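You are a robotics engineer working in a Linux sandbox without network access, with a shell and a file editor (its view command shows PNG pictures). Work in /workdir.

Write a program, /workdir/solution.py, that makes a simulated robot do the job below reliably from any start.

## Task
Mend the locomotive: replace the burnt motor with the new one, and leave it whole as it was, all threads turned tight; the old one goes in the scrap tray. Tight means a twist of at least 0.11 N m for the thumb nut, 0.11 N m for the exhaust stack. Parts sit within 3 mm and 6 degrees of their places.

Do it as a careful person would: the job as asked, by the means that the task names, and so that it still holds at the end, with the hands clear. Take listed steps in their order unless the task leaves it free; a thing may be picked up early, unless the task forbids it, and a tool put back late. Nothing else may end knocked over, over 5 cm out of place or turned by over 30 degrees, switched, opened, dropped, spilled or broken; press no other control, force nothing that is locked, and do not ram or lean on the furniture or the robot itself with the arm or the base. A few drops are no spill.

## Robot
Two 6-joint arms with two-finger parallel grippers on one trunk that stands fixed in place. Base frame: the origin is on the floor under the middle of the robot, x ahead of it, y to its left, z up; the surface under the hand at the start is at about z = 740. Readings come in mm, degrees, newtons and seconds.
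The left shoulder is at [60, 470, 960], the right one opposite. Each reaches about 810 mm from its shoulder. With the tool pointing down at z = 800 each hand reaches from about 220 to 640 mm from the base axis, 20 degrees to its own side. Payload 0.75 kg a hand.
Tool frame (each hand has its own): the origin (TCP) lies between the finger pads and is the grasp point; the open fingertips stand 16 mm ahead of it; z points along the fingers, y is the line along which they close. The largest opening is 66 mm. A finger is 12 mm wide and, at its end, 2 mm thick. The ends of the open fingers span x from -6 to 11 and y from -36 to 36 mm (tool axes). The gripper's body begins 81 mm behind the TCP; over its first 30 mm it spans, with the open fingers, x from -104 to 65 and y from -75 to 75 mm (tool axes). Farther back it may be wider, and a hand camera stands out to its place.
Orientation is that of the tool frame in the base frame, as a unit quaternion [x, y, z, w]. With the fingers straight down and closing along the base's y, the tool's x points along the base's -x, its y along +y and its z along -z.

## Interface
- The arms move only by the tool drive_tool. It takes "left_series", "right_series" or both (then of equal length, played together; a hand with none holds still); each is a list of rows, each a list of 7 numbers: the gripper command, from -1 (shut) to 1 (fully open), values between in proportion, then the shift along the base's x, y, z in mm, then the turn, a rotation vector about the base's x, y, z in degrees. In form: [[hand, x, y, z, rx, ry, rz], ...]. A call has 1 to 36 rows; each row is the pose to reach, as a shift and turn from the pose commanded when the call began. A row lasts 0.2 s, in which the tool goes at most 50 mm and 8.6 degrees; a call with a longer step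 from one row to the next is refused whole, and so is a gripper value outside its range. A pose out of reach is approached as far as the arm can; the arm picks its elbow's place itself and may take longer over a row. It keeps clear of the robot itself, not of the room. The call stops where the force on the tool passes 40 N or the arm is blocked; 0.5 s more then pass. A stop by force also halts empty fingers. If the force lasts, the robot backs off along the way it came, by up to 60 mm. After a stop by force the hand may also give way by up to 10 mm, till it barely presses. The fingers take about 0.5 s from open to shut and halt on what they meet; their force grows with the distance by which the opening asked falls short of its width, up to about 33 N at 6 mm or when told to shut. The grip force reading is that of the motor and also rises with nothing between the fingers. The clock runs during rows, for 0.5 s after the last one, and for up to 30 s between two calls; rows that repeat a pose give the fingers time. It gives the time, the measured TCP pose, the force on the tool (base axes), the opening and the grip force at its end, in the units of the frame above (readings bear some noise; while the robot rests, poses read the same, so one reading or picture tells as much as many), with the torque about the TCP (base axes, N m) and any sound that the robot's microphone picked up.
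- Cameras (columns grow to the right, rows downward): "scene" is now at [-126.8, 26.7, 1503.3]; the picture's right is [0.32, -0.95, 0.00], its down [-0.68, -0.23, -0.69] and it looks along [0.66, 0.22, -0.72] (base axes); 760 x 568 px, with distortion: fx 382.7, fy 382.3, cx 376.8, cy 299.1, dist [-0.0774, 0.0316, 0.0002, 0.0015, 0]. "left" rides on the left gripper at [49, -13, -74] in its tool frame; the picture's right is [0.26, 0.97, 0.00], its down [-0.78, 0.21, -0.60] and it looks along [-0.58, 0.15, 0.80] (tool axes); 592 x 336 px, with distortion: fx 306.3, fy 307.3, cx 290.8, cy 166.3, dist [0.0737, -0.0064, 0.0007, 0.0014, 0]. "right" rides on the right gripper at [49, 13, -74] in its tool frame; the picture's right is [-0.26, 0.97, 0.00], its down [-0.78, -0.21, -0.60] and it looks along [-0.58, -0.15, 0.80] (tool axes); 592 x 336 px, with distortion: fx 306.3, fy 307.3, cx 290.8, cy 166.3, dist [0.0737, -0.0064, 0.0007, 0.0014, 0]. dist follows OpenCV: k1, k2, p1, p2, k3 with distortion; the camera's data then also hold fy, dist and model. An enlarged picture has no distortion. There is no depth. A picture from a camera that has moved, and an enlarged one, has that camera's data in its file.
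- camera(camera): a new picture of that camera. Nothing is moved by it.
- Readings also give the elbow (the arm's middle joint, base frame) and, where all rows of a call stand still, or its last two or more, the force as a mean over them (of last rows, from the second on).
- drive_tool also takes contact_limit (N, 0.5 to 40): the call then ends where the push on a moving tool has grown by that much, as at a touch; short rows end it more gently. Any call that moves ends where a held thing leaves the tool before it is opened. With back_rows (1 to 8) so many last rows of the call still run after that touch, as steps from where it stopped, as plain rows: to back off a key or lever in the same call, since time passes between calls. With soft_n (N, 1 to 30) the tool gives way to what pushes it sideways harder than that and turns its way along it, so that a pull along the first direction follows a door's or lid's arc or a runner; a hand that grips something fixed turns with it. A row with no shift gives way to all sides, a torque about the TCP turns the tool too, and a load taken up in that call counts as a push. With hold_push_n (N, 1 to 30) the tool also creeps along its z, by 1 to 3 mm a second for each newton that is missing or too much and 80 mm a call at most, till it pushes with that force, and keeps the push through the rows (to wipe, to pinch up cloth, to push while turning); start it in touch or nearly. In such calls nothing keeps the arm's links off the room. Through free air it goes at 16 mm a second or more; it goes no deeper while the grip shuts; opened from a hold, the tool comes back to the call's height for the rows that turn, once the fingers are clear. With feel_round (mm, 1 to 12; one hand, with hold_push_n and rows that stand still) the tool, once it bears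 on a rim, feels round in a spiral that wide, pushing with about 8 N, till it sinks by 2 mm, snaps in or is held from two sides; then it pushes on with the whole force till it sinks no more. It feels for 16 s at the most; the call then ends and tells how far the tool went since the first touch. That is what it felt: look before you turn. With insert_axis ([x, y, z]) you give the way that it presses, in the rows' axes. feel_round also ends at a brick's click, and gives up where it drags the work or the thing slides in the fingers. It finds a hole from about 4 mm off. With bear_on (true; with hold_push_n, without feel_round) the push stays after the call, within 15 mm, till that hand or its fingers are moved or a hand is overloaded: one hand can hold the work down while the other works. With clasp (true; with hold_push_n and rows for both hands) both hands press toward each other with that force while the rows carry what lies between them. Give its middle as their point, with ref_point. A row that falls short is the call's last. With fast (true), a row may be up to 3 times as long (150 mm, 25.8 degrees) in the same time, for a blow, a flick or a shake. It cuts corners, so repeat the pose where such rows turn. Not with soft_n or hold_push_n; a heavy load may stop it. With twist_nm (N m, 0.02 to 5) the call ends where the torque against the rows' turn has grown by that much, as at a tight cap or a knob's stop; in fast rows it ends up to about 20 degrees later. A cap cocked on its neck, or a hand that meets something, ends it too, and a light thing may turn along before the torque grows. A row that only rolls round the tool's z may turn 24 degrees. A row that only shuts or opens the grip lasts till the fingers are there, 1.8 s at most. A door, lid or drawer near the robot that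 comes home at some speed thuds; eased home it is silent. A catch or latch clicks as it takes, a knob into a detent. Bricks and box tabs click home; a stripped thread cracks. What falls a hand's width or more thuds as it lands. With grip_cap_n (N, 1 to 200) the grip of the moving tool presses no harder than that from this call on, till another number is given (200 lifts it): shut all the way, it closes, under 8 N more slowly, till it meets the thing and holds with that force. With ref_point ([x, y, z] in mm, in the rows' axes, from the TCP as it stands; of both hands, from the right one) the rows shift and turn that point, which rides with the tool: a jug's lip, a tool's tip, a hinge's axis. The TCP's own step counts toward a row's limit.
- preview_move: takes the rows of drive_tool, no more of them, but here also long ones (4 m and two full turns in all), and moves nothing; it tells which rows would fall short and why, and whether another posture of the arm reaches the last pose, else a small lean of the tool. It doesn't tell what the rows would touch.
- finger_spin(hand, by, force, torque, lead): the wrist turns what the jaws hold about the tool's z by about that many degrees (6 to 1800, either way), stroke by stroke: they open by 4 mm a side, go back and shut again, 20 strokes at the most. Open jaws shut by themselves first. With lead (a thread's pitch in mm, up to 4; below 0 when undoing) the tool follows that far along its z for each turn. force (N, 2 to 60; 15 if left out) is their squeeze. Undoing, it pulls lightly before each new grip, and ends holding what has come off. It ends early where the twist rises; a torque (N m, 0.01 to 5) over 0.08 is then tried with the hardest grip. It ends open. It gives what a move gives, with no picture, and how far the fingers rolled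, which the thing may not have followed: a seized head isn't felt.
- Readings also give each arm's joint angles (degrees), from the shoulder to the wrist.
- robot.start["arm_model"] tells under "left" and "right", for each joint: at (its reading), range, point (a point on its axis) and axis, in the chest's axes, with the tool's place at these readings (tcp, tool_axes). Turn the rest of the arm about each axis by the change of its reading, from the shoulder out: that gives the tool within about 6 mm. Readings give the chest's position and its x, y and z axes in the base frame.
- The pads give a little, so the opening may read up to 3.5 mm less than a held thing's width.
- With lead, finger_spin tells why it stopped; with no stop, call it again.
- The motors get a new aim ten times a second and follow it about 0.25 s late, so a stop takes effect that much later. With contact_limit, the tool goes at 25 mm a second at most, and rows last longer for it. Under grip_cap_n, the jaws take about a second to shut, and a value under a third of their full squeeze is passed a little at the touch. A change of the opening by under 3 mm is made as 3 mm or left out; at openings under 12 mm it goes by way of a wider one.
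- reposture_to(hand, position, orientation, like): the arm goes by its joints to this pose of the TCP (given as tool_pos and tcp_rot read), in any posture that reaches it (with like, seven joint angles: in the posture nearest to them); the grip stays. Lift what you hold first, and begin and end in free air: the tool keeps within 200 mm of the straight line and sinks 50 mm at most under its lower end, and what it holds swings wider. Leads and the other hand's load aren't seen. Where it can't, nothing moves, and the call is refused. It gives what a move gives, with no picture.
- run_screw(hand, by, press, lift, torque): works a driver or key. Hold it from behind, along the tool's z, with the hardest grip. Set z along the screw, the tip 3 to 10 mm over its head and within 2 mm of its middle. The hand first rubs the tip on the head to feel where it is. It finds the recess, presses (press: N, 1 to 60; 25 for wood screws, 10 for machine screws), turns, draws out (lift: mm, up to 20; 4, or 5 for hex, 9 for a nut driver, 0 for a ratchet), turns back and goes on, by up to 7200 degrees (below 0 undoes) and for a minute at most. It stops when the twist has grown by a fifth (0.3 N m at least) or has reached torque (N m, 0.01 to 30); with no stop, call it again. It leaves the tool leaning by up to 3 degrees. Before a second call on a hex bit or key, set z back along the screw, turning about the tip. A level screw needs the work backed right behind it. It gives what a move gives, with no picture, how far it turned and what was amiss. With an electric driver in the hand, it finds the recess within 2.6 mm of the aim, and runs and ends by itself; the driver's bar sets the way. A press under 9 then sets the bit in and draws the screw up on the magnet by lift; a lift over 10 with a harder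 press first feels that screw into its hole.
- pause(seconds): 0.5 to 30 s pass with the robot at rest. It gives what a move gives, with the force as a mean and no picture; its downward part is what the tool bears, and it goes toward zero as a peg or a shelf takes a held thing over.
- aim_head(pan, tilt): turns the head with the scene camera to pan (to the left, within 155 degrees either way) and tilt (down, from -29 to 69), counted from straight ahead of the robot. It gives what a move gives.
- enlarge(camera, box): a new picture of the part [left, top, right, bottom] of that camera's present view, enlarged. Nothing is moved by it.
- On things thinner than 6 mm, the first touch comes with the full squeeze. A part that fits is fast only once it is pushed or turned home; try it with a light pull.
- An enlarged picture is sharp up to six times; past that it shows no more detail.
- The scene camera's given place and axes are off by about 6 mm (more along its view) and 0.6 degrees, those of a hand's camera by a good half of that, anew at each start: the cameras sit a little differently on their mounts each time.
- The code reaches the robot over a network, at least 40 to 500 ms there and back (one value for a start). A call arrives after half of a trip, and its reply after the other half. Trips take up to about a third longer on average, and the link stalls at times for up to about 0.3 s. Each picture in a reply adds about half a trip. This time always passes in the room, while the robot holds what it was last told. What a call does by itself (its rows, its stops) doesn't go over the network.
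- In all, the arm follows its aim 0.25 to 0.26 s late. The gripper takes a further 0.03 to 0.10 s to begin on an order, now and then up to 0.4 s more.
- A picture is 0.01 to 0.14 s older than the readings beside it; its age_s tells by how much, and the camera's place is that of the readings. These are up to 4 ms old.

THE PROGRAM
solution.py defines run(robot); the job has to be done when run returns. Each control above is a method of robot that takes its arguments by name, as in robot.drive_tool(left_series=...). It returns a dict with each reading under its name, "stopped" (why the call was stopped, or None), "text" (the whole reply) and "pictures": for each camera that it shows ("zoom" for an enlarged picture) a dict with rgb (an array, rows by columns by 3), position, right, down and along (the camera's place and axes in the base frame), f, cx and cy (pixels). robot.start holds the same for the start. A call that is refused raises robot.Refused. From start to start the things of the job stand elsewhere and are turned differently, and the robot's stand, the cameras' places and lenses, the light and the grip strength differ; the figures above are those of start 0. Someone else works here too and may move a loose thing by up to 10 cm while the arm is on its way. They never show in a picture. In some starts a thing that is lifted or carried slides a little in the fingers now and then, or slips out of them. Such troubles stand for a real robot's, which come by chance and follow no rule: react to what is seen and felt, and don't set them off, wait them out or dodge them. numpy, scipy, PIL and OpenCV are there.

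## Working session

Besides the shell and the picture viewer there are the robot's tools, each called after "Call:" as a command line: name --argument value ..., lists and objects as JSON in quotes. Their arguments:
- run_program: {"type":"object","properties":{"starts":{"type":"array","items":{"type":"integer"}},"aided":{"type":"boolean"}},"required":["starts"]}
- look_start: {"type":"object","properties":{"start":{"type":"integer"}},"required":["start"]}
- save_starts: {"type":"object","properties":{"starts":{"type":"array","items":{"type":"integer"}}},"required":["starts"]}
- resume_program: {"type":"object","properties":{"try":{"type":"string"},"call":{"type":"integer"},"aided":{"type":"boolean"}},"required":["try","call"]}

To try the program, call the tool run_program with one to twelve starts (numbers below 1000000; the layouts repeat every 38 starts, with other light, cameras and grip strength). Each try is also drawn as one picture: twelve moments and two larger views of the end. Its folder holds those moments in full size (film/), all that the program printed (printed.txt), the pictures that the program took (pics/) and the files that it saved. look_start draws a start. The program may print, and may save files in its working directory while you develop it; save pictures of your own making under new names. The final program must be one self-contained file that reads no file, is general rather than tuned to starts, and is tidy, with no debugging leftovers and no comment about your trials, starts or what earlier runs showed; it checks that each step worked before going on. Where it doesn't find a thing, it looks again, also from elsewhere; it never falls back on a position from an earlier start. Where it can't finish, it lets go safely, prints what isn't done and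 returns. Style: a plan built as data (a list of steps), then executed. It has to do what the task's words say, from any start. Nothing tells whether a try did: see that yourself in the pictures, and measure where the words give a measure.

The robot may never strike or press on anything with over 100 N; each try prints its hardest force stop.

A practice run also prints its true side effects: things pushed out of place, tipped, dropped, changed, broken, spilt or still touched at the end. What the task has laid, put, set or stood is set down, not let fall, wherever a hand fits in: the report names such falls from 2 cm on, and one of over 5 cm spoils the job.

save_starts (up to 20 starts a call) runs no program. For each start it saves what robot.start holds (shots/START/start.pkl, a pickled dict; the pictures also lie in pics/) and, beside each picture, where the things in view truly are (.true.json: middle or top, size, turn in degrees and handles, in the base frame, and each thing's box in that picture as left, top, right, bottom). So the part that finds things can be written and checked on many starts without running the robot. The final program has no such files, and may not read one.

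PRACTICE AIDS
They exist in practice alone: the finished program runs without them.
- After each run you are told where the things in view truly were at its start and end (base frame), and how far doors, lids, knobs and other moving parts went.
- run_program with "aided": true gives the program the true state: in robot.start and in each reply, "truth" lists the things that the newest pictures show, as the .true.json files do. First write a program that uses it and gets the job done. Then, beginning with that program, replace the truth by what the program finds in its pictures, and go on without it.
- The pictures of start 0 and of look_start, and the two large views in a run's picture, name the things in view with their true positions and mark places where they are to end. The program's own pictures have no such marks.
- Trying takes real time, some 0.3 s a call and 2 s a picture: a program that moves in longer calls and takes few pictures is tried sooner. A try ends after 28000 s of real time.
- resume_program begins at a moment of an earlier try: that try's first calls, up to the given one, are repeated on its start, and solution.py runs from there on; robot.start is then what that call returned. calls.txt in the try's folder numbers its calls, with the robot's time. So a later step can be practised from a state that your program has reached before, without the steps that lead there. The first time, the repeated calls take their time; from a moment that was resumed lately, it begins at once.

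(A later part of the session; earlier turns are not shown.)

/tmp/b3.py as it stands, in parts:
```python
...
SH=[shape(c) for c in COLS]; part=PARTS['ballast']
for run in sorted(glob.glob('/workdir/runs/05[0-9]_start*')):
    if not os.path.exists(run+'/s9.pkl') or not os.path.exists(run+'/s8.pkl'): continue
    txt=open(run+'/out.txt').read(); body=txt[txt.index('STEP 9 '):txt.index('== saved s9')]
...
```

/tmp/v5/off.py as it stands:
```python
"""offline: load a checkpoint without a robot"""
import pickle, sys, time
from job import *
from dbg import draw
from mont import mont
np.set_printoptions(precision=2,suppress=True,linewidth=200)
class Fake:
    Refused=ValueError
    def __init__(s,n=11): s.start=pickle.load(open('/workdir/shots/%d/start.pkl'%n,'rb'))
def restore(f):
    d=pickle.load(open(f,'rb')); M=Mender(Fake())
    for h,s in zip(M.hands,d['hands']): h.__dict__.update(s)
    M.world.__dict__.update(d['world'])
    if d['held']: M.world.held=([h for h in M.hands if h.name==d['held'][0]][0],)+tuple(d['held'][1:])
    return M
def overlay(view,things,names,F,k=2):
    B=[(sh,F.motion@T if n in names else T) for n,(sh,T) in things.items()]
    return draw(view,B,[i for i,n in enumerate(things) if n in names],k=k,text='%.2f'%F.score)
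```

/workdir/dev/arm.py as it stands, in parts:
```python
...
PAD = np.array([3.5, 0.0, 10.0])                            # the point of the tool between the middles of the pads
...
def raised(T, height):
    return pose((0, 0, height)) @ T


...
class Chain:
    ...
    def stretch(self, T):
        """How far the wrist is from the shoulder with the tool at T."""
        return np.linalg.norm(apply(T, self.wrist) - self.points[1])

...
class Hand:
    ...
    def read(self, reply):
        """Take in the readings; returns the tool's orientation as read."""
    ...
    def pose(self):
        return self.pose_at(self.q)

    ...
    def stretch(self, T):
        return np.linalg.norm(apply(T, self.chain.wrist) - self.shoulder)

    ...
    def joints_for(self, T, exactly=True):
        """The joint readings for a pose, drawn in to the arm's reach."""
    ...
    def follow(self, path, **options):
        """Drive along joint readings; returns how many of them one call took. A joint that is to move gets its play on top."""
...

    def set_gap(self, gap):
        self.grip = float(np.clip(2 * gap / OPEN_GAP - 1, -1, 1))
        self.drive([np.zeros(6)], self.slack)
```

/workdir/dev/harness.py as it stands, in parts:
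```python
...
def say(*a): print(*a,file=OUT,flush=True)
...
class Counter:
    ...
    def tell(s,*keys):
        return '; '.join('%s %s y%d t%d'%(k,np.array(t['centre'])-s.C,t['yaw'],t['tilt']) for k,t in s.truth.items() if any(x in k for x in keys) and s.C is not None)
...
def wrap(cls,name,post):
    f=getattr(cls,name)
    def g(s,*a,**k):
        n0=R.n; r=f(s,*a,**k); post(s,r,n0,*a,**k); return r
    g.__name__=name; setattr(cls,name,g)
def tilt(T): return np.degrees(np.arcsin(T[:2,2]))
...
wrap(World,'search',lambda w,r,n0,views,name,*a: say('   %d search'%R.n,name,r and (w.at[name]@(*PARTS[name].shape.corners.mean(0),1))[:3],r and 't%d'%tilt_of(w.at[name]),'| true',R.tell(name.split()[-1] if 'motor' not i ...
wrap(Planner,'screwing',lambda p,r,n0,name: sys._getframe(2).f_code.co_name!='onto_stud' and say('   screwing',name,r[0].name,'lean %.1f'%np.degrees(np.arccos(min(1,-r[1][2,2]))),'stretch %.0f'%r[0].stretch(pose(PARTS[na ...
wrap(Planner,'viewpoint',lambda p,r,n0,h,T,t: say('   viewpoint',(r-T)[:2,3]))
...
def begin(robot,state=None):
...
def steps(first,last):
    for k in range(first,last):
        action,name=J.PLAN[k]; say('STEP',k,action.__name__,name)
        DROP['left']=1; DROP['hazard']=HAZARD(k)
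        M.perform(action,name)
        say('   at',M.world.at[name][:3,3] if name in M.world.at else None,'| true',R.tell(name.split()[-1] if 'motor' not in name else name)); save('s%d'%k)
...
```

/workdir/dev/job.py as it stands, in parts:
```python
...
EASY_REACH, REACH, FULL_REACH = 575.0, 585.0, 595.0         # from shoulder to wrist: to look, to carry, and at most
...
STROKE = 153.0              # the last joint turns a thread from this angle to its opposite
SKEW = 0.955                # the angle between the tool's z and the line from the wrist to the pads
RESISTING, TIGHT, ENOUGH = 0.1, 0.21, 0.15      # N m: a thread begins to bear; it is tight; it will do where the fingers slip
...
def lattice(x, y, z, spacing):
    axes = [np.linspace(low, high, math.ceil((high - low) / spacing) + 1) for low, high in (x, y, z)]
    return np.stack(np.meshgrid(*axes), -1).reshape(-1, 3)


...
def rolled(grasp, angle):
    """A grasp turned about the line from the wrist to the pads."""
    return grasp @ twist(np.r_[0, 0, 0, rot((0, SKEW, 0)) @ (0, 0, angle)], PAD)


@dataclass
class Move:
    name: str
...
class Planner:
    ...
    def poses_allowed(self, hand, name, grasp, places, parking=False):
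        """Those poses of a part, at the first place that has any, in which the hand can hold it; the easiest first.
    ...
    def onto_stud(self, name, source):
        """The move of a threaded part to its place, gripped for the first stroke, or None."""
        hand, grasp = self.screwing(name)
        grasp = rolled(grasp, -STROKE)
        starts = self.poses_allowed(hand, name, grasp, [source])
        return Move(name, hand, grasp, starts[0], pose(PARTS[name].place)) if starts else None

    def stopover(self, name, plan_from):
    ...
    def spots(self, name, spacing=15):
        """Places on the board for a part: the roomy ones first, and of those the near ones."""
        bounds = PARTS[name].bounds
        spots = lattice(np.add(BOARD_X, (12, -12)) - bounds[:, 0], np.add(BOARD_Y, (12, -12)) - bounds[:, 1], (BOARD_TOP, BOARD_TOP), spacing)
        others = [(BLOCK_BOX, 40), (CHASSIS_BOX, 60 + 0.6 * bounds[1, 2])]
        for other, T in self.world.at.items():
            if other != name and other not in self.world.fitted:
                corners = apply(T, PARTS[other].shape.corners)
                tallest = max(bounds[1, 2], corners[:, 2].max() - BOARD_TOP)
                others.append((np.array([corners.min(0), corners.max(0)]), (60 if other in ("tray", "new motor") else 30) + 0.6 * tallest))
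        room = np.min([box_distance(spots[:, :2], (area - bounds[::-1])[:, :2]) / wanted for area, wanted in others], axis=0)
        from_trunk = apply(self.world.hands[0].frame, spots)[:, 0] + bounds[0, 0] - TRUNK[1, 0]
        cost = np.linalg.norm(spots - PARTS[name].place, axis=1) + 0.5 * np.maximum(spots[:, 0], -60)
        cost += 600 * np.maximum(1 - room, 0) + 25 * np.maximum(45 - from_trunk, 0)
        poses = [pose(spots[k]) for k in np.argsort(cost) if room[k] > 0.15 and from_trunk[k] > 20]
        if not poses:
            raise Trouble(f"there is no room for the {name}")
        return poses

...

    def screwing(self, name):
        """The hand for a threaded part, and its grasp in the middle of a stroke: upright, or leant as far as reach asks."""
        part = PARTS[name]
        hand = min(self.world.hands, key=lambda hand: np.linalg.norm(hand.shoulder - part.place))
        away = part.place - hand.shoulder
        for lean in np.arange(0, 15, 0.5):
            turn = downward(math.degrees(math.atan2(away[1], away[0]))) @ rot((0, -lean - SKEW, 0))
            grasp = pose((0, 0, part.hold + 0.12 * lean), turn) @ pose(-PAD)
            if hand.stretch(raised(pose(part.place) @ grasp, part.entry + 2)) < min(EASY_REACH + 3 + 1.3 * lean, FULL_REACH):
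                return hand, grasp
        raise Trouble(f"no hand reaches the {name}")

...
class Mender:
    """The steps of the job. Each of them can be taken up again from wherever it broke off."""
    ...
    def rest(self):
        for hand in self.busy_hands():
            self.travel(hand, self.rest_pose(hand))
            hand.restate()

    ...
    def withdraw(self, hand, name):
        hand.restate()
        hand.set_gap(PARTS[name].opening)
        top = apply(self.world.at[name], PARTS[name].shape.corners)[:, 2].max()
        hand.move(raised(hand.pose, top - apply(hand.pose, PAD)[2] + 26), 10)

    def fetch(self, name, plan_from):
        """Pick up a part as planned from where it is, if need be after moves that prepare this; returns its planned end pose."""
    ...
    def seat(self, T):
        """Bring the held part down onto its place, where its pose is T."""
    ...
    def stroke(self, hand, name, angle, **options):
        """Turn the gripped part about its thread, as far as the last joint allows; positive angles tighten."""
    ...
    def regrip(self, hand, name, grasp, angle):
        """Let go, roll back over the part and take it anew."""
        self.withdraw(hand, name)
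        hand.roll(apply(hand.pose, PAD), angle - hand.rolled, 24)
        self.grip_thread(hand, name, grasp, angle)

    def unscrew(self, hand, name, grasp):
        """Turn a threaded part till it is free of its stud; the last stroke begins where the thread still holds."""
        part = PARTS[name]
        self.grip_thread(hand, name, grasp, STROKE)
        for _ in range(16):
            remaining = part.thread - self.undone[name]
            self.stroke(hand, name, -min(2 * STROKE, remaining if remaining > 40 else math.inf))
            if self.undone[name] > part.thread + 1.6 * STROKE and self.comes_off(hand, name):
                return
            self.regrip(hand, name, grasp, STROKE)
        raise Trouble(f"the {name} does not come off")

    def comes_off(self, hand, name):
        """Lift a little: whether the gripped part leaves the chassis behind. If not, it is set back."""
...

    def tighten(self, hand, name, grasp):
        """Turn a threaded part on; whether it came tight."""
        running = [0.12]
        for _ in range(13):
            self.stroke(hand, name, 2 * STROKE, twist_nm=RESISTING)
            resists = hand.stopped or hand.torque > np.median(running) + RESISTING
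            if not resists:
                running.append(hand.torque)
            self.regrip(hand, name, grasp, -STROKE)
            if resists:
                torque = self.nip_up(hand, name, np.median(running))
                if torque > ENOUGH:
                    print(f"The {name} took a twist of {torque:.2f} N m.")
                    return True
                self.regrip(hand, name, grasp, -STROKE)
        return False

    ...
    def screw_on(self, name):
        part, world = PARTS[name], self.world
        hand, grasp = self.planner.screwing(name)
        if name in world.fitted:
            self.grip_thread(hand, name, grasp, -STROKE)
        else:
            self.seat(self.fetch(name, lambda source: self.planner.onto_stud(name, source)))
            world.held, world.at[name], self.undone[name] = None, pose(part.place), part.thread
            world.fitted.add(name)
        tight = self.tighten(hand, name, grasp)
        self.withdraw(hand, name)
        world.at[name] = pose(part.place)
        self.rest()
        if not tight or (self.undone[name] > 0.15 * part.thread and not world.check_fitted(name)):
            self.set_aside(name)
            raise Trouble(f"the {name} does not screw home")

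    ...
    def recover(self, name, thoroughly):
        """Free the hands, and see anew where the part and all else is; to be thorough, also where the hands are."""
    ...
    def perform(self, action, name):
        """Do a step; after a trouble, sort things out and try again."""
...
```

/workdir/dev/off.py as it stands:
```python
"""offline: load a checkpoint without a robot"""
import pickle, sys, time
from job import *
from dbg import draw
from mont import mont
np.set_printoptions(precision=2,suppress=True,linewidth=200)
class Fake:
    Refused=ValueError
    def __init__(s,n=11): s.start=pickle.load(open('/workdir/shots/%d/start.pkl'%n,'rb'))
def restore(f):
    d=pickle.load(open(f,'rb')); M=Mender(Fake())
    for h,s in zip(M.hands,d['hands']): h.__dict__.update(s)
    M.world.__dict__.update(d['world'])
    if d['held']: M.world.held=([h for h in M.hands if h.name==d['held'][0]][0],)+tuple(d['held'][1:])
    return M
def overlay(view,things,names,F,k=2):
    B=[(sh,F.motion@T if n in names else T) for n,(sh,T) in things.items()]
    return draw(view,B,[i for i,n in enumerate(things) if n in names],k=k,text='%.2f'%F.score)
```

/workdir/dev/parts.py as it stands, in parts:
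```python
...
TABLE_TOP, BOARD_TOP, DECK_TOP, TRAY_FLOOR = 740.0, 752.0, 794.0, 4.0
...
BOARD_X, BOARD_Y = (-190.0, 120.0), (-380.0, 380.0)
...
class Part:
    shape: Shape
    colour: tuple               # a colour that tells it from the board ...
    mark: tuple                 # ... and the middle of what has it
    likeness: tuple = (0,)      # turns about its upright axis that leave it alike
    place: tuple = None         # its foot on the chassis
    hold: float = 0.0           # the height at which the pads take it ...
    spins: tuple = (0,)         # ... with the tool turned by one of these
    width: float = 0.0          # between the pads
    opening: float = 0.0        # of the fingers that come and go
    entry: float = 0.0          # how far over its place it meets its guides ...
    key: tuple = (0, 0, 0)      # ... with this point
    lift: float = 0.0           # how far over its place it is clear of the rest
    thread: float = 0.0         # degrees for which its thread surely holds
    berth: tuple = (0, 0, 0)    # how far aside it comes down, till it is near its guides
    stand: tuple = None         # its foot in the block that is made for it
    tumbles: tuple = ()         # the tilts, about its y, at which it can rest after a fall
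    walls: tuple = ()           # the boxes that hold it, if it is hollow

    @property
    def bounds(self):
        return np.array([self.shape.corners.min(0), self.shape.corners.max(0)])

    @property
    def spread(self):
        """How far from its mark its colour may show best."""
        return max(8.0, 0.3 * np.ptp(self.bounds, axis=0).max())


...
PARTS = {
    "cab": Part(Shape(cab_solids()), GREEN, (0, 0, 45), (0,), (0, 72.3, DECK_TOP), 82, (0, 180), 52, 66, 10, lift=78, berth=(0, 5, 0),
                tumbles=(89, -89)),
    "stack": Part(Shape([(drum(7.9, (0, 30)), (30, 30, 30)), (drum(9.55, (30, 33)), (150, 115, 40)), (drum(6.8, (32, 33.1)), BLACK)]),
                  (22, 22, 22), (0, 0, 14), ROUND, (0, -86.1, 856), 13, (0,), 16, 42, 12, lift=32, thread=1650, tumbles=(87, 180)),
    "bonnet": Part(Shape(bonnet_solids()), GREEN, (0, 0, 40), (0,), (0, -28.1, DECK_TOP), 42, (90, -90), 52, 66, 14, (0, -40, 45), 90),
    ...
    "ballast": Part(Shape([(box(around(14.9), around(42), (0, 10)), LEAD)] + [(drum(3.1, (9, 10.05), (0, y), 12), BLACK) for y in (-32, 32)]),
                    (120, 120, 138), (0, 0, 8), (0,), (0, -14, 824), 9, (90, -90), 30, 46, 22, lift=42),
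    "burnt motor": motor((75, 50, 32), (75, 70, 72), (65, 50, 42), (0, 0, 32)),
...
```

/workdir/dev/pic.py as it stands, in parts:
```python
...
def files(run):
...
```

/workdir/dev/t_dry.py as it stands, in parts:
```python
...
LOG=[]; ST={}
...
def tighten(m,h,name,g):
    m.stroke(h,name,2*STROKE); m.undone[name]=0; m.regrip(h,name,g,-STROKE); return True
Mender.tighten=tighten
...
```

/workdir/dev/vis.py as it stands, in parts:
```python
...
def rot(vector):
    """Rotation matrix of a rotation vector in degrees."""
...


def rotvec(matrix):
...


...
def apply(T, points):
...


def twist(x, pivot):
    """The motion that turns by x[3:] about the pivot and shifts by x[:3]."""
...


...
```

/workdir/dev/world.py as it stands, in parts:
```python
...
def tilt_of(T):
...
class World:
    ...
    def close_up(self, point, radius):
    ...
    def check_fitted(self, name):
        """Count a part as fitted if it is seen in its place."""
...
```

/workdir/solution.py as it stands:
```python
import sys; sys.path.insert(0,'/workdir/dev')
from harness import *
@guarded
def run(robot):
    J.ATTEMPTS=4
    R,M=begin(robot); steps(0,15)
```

```bash
cd /workdir/dev && export OMP_NUM_THREADS=1; python - <<'EOF'
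s=open('off.py').read()
s=s.replace("    for h,s in zip(M.hands,d['hands']): h.__dict__.update(s)\n","    for h,s in zip(M.hands,d['hands']): s['chain'].links=h.chain.links; s['chain'].length=h.chain.length; h.__dict__.update(s)\n")
open('off.py','w').write(s)
s=open('/tmp/b3.py').read()
a=s.index("for run in sorted"); head,body=s[:a],s[a:]
lines=body.split('\n')
s=head+"def one(run):\n"+'\n'.join(l.replace('continue','return') for l in lines[1:])+"\n"+lines[0]+"\n    try: one(run)\n    except Exception as e: print(run,repr(e)[:60])\n"
open('/tmp/b3.py','w').write(s)
EOF
timeout 400 python /tmp/b3.py
```

```text
050_start1 hand 0.39(-3,-1) 0.25(-3,-1) 0.23(-3,-2) 0.22(-3,-2) | scene 0.56 0.61 0.71 0.74 | fitted 0.56 0.61 0.66 0.68
050_start12 hand 0.53(1,-0) 0.25(1,0) 0.29(1,-0) 0.30(0,-0) | scene 0.55 0.58 0.63 0.65 | fitted 0.56 0.65 0.71 0.66
050_start13 hand 0.45(1,-0) 0.24(1,-2) 0.34(1,-2) 0.40(1,-2) | scene 0.56 0.64 0.71 0.74 | fitted 0.55 0.64 0.67 0.67
050_start19 hand 0.55(-0,-1) 0.27(-0,-2) 0.36(0,-3) 0.38(0,-3) | scene 0.55 0.51 0.56 0.58 | fitted 0.60 0.63 0.70 0.74
050_start2 hand 0.49(1,1) 0.22(1,1) 0.30(1,1) 0.35(1,0) | scene 0.59 0.58 0.62 0.73 | fitted 0.58 0.64 0.72 0.70
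050_start3 hand 0.47(1,-2) 0.19(-7,-1) 0.16(-7,-1) 0.33(1,-1) | scene 0.59 0.61 0.68 0.70 | fitted 0.56 0.63 0.72 0.64
050_start5 hand 0.12(8,-0) 0.04(7,0) 0.01(1,0) 0.02(1,0) | scene 0.61 0.65 0.68 0.68 | fitted 0.58 0.64 0.68 0.68
050_start6 hand 0.45(-1,1) 0.19(-1,1) 0.25(-2,1) 0.30(-2,1) | scene 0.64 0.66 0.67 0.66 | fitted 0.55 0.61 0.67 0.68
050_start7 hand 0.46(0,-0) 0.23(-0,-1) 0.19(12,-1) 0.34(0,-0) | scene 0.55 0.60 0.70 0.74 | fitted 0.57 0.65 0.69 0.68
050_start8 hand 0.41(-1,0) 0.25(-1,-0) 0.34(-1,-0) 0.36(-1,-0) | scene 0.63 0.62 0.69 0.71 | fitted 0.58 0.65 0.73 0.71
/workdir/runs/053_start4 ValueError('min() iterable argument is empty')
055_start20 hand 0.41(-0,-0) 0.17(-0,-0) 0.21(-0,-0) 0.24(-0,0) | scene 0.60 0.63 0.68 0.69 | fitted 0.55 0.63 0.67 0.70
055_start22 hand 0.32(-0,2) 0.20(-0,-3) 0.26(-0,-3) 0.29(-0,-3) | scene 0.61 0.66 0.75 0.78 | fitted 0.61 0.67 0.73 0.74
055_start26 hand 0.47(-2,-1) 0.29(-1,-1) 0.32(-1,-2) 0.34(-1,-1) | scene 0.57 0.64 0.69 0.71 | fitted 0.57 0.62 0.67 0.68
059_start20 hand 0.38(0,-1) 0.17(1,-0) 0.20(0,-0) 0.25(0,-0) | scene 0.67 0.67 0.68 0.68 | fitted 0.54 0.61 0.67 0.69
059_start22 hand 0.39(8,-1) 0.40(8,-1) 0.31(8,-1) 0.29(-1,-4) | scene 0.62 0.69 0.78 0.84 | fitted 0.62 0.64 0.69 0.71
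059_start23 hand 0.50(-0,1) 0.22(-0,-1) 0.20(10,-1) 0.41(-0,-1) | scene 0.57 0.61 0.67 0.70 | fitted 0.59 0.62 0.68 0.68
059_start29 hand 0.39(2,-0) 0.25(2,-1) 0.22(1,-1) 0.26(1,-3) | scene 0.57 0.63 0.71 0.74 | fitted 0.52 0.58 0.61 0.63
059_start4 hand 0.53(-1,2) 0.21(-1,2) 0.23(-1,2) 0.25(-1,2) | scene 0.64 0.70 0.75 0.76 | fitted 0.56 0.62 0.71 0.68
```

```bash
cd /workdir/dev && python - <<'EOF'
s=open('job.py').read()
def rep(a,b):
    global s
    assert s.count(a)==1,(a,s.count(a))
    s=s.replace(a,b)
rep('''SKEW = 0.955 ''','''SWING = 25.0                # a leant hand starts a thread about the vertical, from this angle to its opposite
SKEW = 0.955 ''')
rep('''        """The move of a threaded part to its place, gripped for the first stroke, or None."""
        hand, grasp = self.screwing(name)
        grasp = rolled(grasp, -STROKE)
        starts = self.poses_allowed(hand, name, grasp, [source])
        return Move(name, hand, grasp, starts[0], pose(PARTS[name].place)) if starts else None
''','''        """The move of a threaded part to its place, gripped for the first stroke, or None; a leant hand holds it square in mid-stroke."""
        hand, grasp = self.screwing(name, SWING)
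        grasp, yaw = (grasp, SWING) if is_leant(grasp) else (rolled(grasp, -STROKE), 0)
        starts = self.poses_allowed(hand, name, grasp, [source])
        return Move(name, hand, grasp, starts[0], pose(PARTS[name].place, rot((0, 0, yaw)))) if starts else None
''')
rep('''@dataclass
class Move:''','''def is_leant(tool):
    return tilt_of(tool) < 177.8


@dataclass
class Move:''')
rep('''    def screwing(self, name):
''','''    def screwing(self, name, yaw=0.0):
''')
rep('''        for lean in np.arange(0, 15, 0.5):''','''        for lean in np.arange(0, 20, 0.5):''')
rep('''            if hand.stretch(raised(pose(part.place) @ grasp, part.entry + 2)) < min(EASY_REACH + 3 + 1.3 * lean, FULL_REACH):
''','''            tool = raised(pose(part.place, rot((0, 0, yaw))) @ grasp, part.entry + 2)
            if hand.stretch(tool) < min(EASY_REACH + 3 + 1.3 * lean, FULL_REACH):
''')
rep('''            if self.undone[name] > part.thread + 1.6 * STROKE and self.comes_off(hand, name):
                return
''','''            if self.undone[name] > part.thread + 1.6 * STROKE and self.comes_off(hand, name):
                self.undone[name] = part.thread
                return
''')
rep('''            self.seat(self.fetch(name, lambda source: self.planner.onto_stud(name, source)))
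            world.held, world.at[name], self.undone[name] = None, pose(part.place), part.thread
            world.fitted.add(name)
''','''            self.start_thread(hand, name)
''')
rep('''    def tighten(self, hand, name, grasp):
''','''    def start_thread(self, hand, name):
        """Bring a threaded part onto its stud. A leant hand would cock it in a stroke, so it first turns it about the vertical."""
        part, world = PARTS[name], self.world
        end = self.fetch(name, lambda source: self.planner.onto_stud(name, source))
        self.seat(end)
        world.held, world.at[name], self.undone[name] = None, pose(part.place), part.thread
        world.fitted.add(name)
        if rotvec(end)[2] > 1:
            hand.swivel(np.array(part.place), -2 * SWING)
            self.undone[name] -= 2 * SWING

    def tighten(self, hand, name, grasp):
''')
rep('''        if not tight or (self.undone[name] > 0.15 * part.thread and not world.check_fitted(name)):
''','''        if not tight or self.undone[name] > 0.2 * part.thread:
''')
rep('''        bounds = PARTS[name].bounds
        spots = lattice(np.add(BOARD_X, (12, -12)) - bounds[:, 0], np.add(BOARD_Y, (12, -12)) - bounds[:, 1], (BOARD_TOP, BOARD_TOP), spacing)
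''','''        bounds, inward = PARTS[name].bounds, np.array([1, -1]) * PARTS[name].margin
        spots = lattice(BOARD_X + inward - bounds[:, 0], BOARD_Y + inward - bounds[:, 1], (BOARD_TOP, BOARD_TOP), spacing)
''')
open('job.py','w').write(s)
s=open('parts.py').read()
rep('''    walls: tuple = () ''','''    margin: float = 12.0        # how far from the board's edges it is put down
    walls: tuple = () ''')
rep('''(0, -14, 824), 9, (90, -90), 30, 46, 22, lift=42),''','''(0, -14, 824), 9, (90, -90), 30, 46, 22, lift=42, margin=30),''')
open('parts.py','w').write(s)
s=open('arm.py').read()
rep('''    def set_gap(self, gap):''','''    def swivel(self, centre, angle):
        """Turn the tool slowly about the vertical through the centre."""
        turns = np.linspace(0, angle, math.ceil(abs(angle) / 4) + 1)[1:]
        path = [self.joints_for(twist(np.r_[0, 0, 0, 0, 0, turn], centre) @ self.pose) for turn in turns]
        while path:
            path = path[self.follow(path):]

    def set_gap(self, gap):''')
open('arm.py','w').write(s)
s=open('harness.py').read()
rep("wrap(Planner,'screwing',lambda p,r,n0,name:","wrap(Planner,'screwing',lambda p,r,n0,name,*a:")
open('harness.py','w').write(s)
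s=open('t_dry.py').read()
rep("    m.stroke(h,name,2*STROKE); m.undone[name]=0;","    r=h.rolled; m.stroke(h,name,2*STROKE); m.undone[name]=0; abs(r)<100 and LOG.append('swivel %s to %d lean %.1f'%(name,r,180-tilt_of(h.pose)));")
open('t_dry.py','w').write(s)
EOF
export OMP_NUM_THREADS=1; (timeout 170 python t_dry.py 20 0 1 22 > /tmp/p1.txt 2>&1 & timeout 170 python t_dry.py 4 29 6 > /tmp/p2.txt 2>&1; wait; cat /tmp/p1.txt /tmp/p2.txt | cut -c1-400)
cat > sol_thread.py <<'EOF'
import sys; sys.path.insert(0,'/workdir/dev')
from harness import *
import harness as H
@guarded
def run(robot):
    J.ATTEMPTS=2
    R,M=begin(robot); steps(0,3); name='stack'; w=M.world; part=PARTS[name]
    k=int(os.getcwd().split('start')[-1])//38
    def truth(tag): 
        w.close_up((0,-86,860),60); say('   TRUTH',tag,R.tell('stack'),'pad',apply(hand.pose,PAD),'tilt',tilt(hand.pose),'M %.2f'%hand.torque)
    for cycle in range(3):
        J.SWING=(0.5,15,30)[(k+cycle)%3]; say('CYCLE',cycle,'swing',J.SWING); hand,grasp=M.planner.screwing(name)
        try:
            end=M.fetch(name,lambda s:M.planner.onto_stud(name,s)); M.seat(end); truth('seated')
            w.held,w.at[name],M.undone[name]=None,pose(part.place),part.thread; w.fitted.add(name)
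            if J.SWING>1: hand.swivel(np.array(part.place),-2*J.SWING); M.undone[name]-=2*J.SWING; truth('swivelled')
            jam=False
            for i in range(3):
                M.stroke(hand,name,2*STROKE,twist_nm=RESISTING); jam=bool(hand.stopped); truth('stroke')
                if jam or i==2: break
                M.regrip(hand,name,grasp,-STROKE)
            M.withdraw(hand,name); truth('free'); say('RESULT swing',J.SWING,'JAM' if jam else 'runs','after',part.thread-M.undone[name])
            w.at[name]=pose(part.place); M.rest()
            if cycle<2 or jam: M.perform(Mender.set_aside,name)
        except Trouble as e:
            say('RESULT trouble',e); M.recover(name,False)
            if name in w.fitted: M.perform(Mender.set_aside,name)
    if name in w.fitted: M.perform(Mender.screw_on,name); truth('end'); say('END undone',M.undone[name])
EOF
cp sol_thread.py ../solution.py
```

```text
20 None [485. -45.] 10s {'bend': (0.51, 'set_aside/set_down:bo'), 'J3': (24, 'take/travel:re'), 'viewJ3': (33, 'seat/hover:re')} ['swivel rear nut to 27 lean 8.8']
0 None [435. 105.] 12s {'bend': (0.59, 'fetch/take:bu'), 'J3': (24, 'rest/travel:re'), 'viewJ3': (36, 'grip_thread/take:st')} ['via bu l+26(106,145) t0>0 c1.0', 'swivel stack to 26 lean 4.7']
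1 None [435.  55.] 11s {'bend': (0.6, 'set_aside/set_down:bo'), 'J3': (24, 'rest/travel:fr'), 'viewJ3': (37, 'grip_thread/take:st')} ['swivel front nut to 26 lean 5.1', 'swivel stack to 25 lean 2.7']
22 None [385.  55.] 9s {'bend': (0.54, 'set_aside/set_down:re'), 'J3': (37, 'take/travel:bu'), 'viewJ3': (46, 'grip_thread/take:fr')} []
4 None [435. -45.] 19s {'bend': (0.39, 'fetch/set_down:ne'), 'J3': (34, 'take/travel:re'), 'viewJ3': (37, 'put_on/seat:ca')} ['via ne l+102(114,-78) t90>90 c1.0', 'via ne l-48(62,-115) t90>0 c1.0', 'swivel rear nut to 25 lean 2.3']
29 None [485. 105.] 10s {'bend': (0.59, 'set_aside/set_down:bo'), 'J3': (25, 'take/travel:st'), 'viewJ3': (26, 'grip_thread/take:st')} ['via bu l+26(107,144) t0>0 c1.0', 'swivel front nut to 26 lean 4.6', 'swivel stack to 27 lean 11.2']
6 None [435.   5.] 9s {'bend': (0.47, 'set_aside/set_down:bo'), 'J3': (26, 'rest/travel:ba'), 'viewJ3': (41, 'start_thread/seat:re')} ['swivel rear nut to 25 lean 2.8']
```

```bash
cd /workdir; cmp solution.py dev/sol_thread.py && echo same; cat dev/sol_thread.py; ls runs | tail -8; wc -l dev/*.py
```

```text
same
import sys; sys.path.insert(0,'/workdir/dev')
from harness import *
import harness as H
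@guarded
def run(robot):
    J.ATTEMPTS=2
    R,M=begin(robot); steps(0,3); name='stack'; w=M.world; part=PARTS[name]
    k=int(os.getcwd().split('start')[-1])//38
    def truth(tag): 
        w.close_up((0,-86,860),60); say('   TRUTH',tag,R.tell('stack'),'pad',apply(hand.pose,PAD),'tilt',tilt(hand.pose),'M %.2f'%hand.torque)
    for cycle in range(3):
        J.SWING=(0.5,15,30)[(k+cycle)%3]; say('CYCLE',cycle,'swing',J.SWING); hand,grasp=M.planner.screwing(name)
        try:
            end=M.fetch(name,lambda s:M.planner.onto_stud(name,s)); M.seat(end); truth('seated')
            w.held,w.at[name],M.undone[name]=None,pose(part.place),part.thread; w.fitted.add(name)
            if J.SWING>1: hand.swivel(np.array(part.place),-2*J.SWING); M.undone[name]-=2*J.SWING; truth('swivelled')
            jam=False
            for i in range(3):
                M.stroke(hand,name,2*STROKE,twist_nm=RESISTING); jam=bool(hand.stopped); truth('stroke')
                if jam or i==2: break
                M.regrip(hand,name,grasp,-STROKE)
            M.withdraw(hand,name); truth('free'); say('RESULT swing',J.SWING,'JAM' if jam else 'runs','after',part.thread-M.undone[name])
            w.at[name]=pose(part.place); M.rest()
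            if cycle<2 or jam: M.perform(Mender.set_aside,name)
        except Trouble as e:
            say('RESULT trouble',e); M.recover(name,False)
            if name in w.fitted: M.perform(Mender.set_aside,name)
    if name in w.fitted: M.perform(Mender.screw_on,name); truth('end'); say('END undone',M.undone[name])
056_start20
057_start20
059_start20
059_start22
059_start23
059_start29
059_start4
start11.pkl
   360 dev/arm.py
   241 dev/arm_old.py
   268 dev/arm_v1.py
   283 dev/arm_v2.py
   310 dev/arm_v3.py
   312 dev/arm_v4.py
   314 dev/arm_v5.py
   314 dev/arm_v6.py
   314 dev/arm_v7.py
   353 dev/arm_v8.py
    47 dev/ba.py
    24 dev/build.py
    16 dev/crop.py
    42 dev/dbg.py
    26 dev/drops.py
    67 dev/ex.py
    40 dev/fing_ba.py
   132 dev/harness.py
    24 dev/in_ba.py
   650 dev/job.py
   410 dev/job_v1.py
   541 dev/job_v2.py
   537 dev/job_v3.py
   557 dev/job_v4.py
   559 dev/job_v5.py
   611 dev/job_v6.py
   612 dev/job_v7.py
   634 dev/job_v8.py
    26 dev/kin.py
    38 dev/lib0.py
    29 dev/loco_ba.py
    48 dev/model.py
    29 dev/model2.py
    13 dev/mont.py
    18 dev/off.py
   156 dev/parts.py
   141 dev/parts_v4.py
   142 dev/parts_v5.py
   150 dev/parts_v6.py
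   152 dev/parts_v7.py
   155 dev/parts_v8.py
     9 dev/pic.py
    31 dev/resid.py
     7 dev/shots.py
     6 dev/sol_harness.py
    28 dev/sol_thread.py
  1768 dev/solution_v7.py
  1848 dev/solution_v8.py
    82 dev/t_dry.py
    27 dev/t_fall.py
    17 dev/t_find.py
    20 dev/t_moved.py
    38 dev/t_plan.py
    15 dev/t_search.py
    25 dev/t_stud.py
    22 dev/t_tumble.py
    13 dev/trace.py
    12 dev/trace2.py
   316 dev/vis.py
   312 dev/vis_v5.py
   313 dev/vis_v6.py
   313 dev/vis_v7.py
   316 dev/vis_v8.py
   388 dev/world.py
   231 dev/world_v1.py
   310 dev/world_v2.py
   310 dev/world_v3.py
   310 dev/world_v4.py
   320 dev/world_v5.py
   374 dev/world_v6.py
   375 dev/world_v7.py
   388 dev/world_v8.py
 18239 total
```

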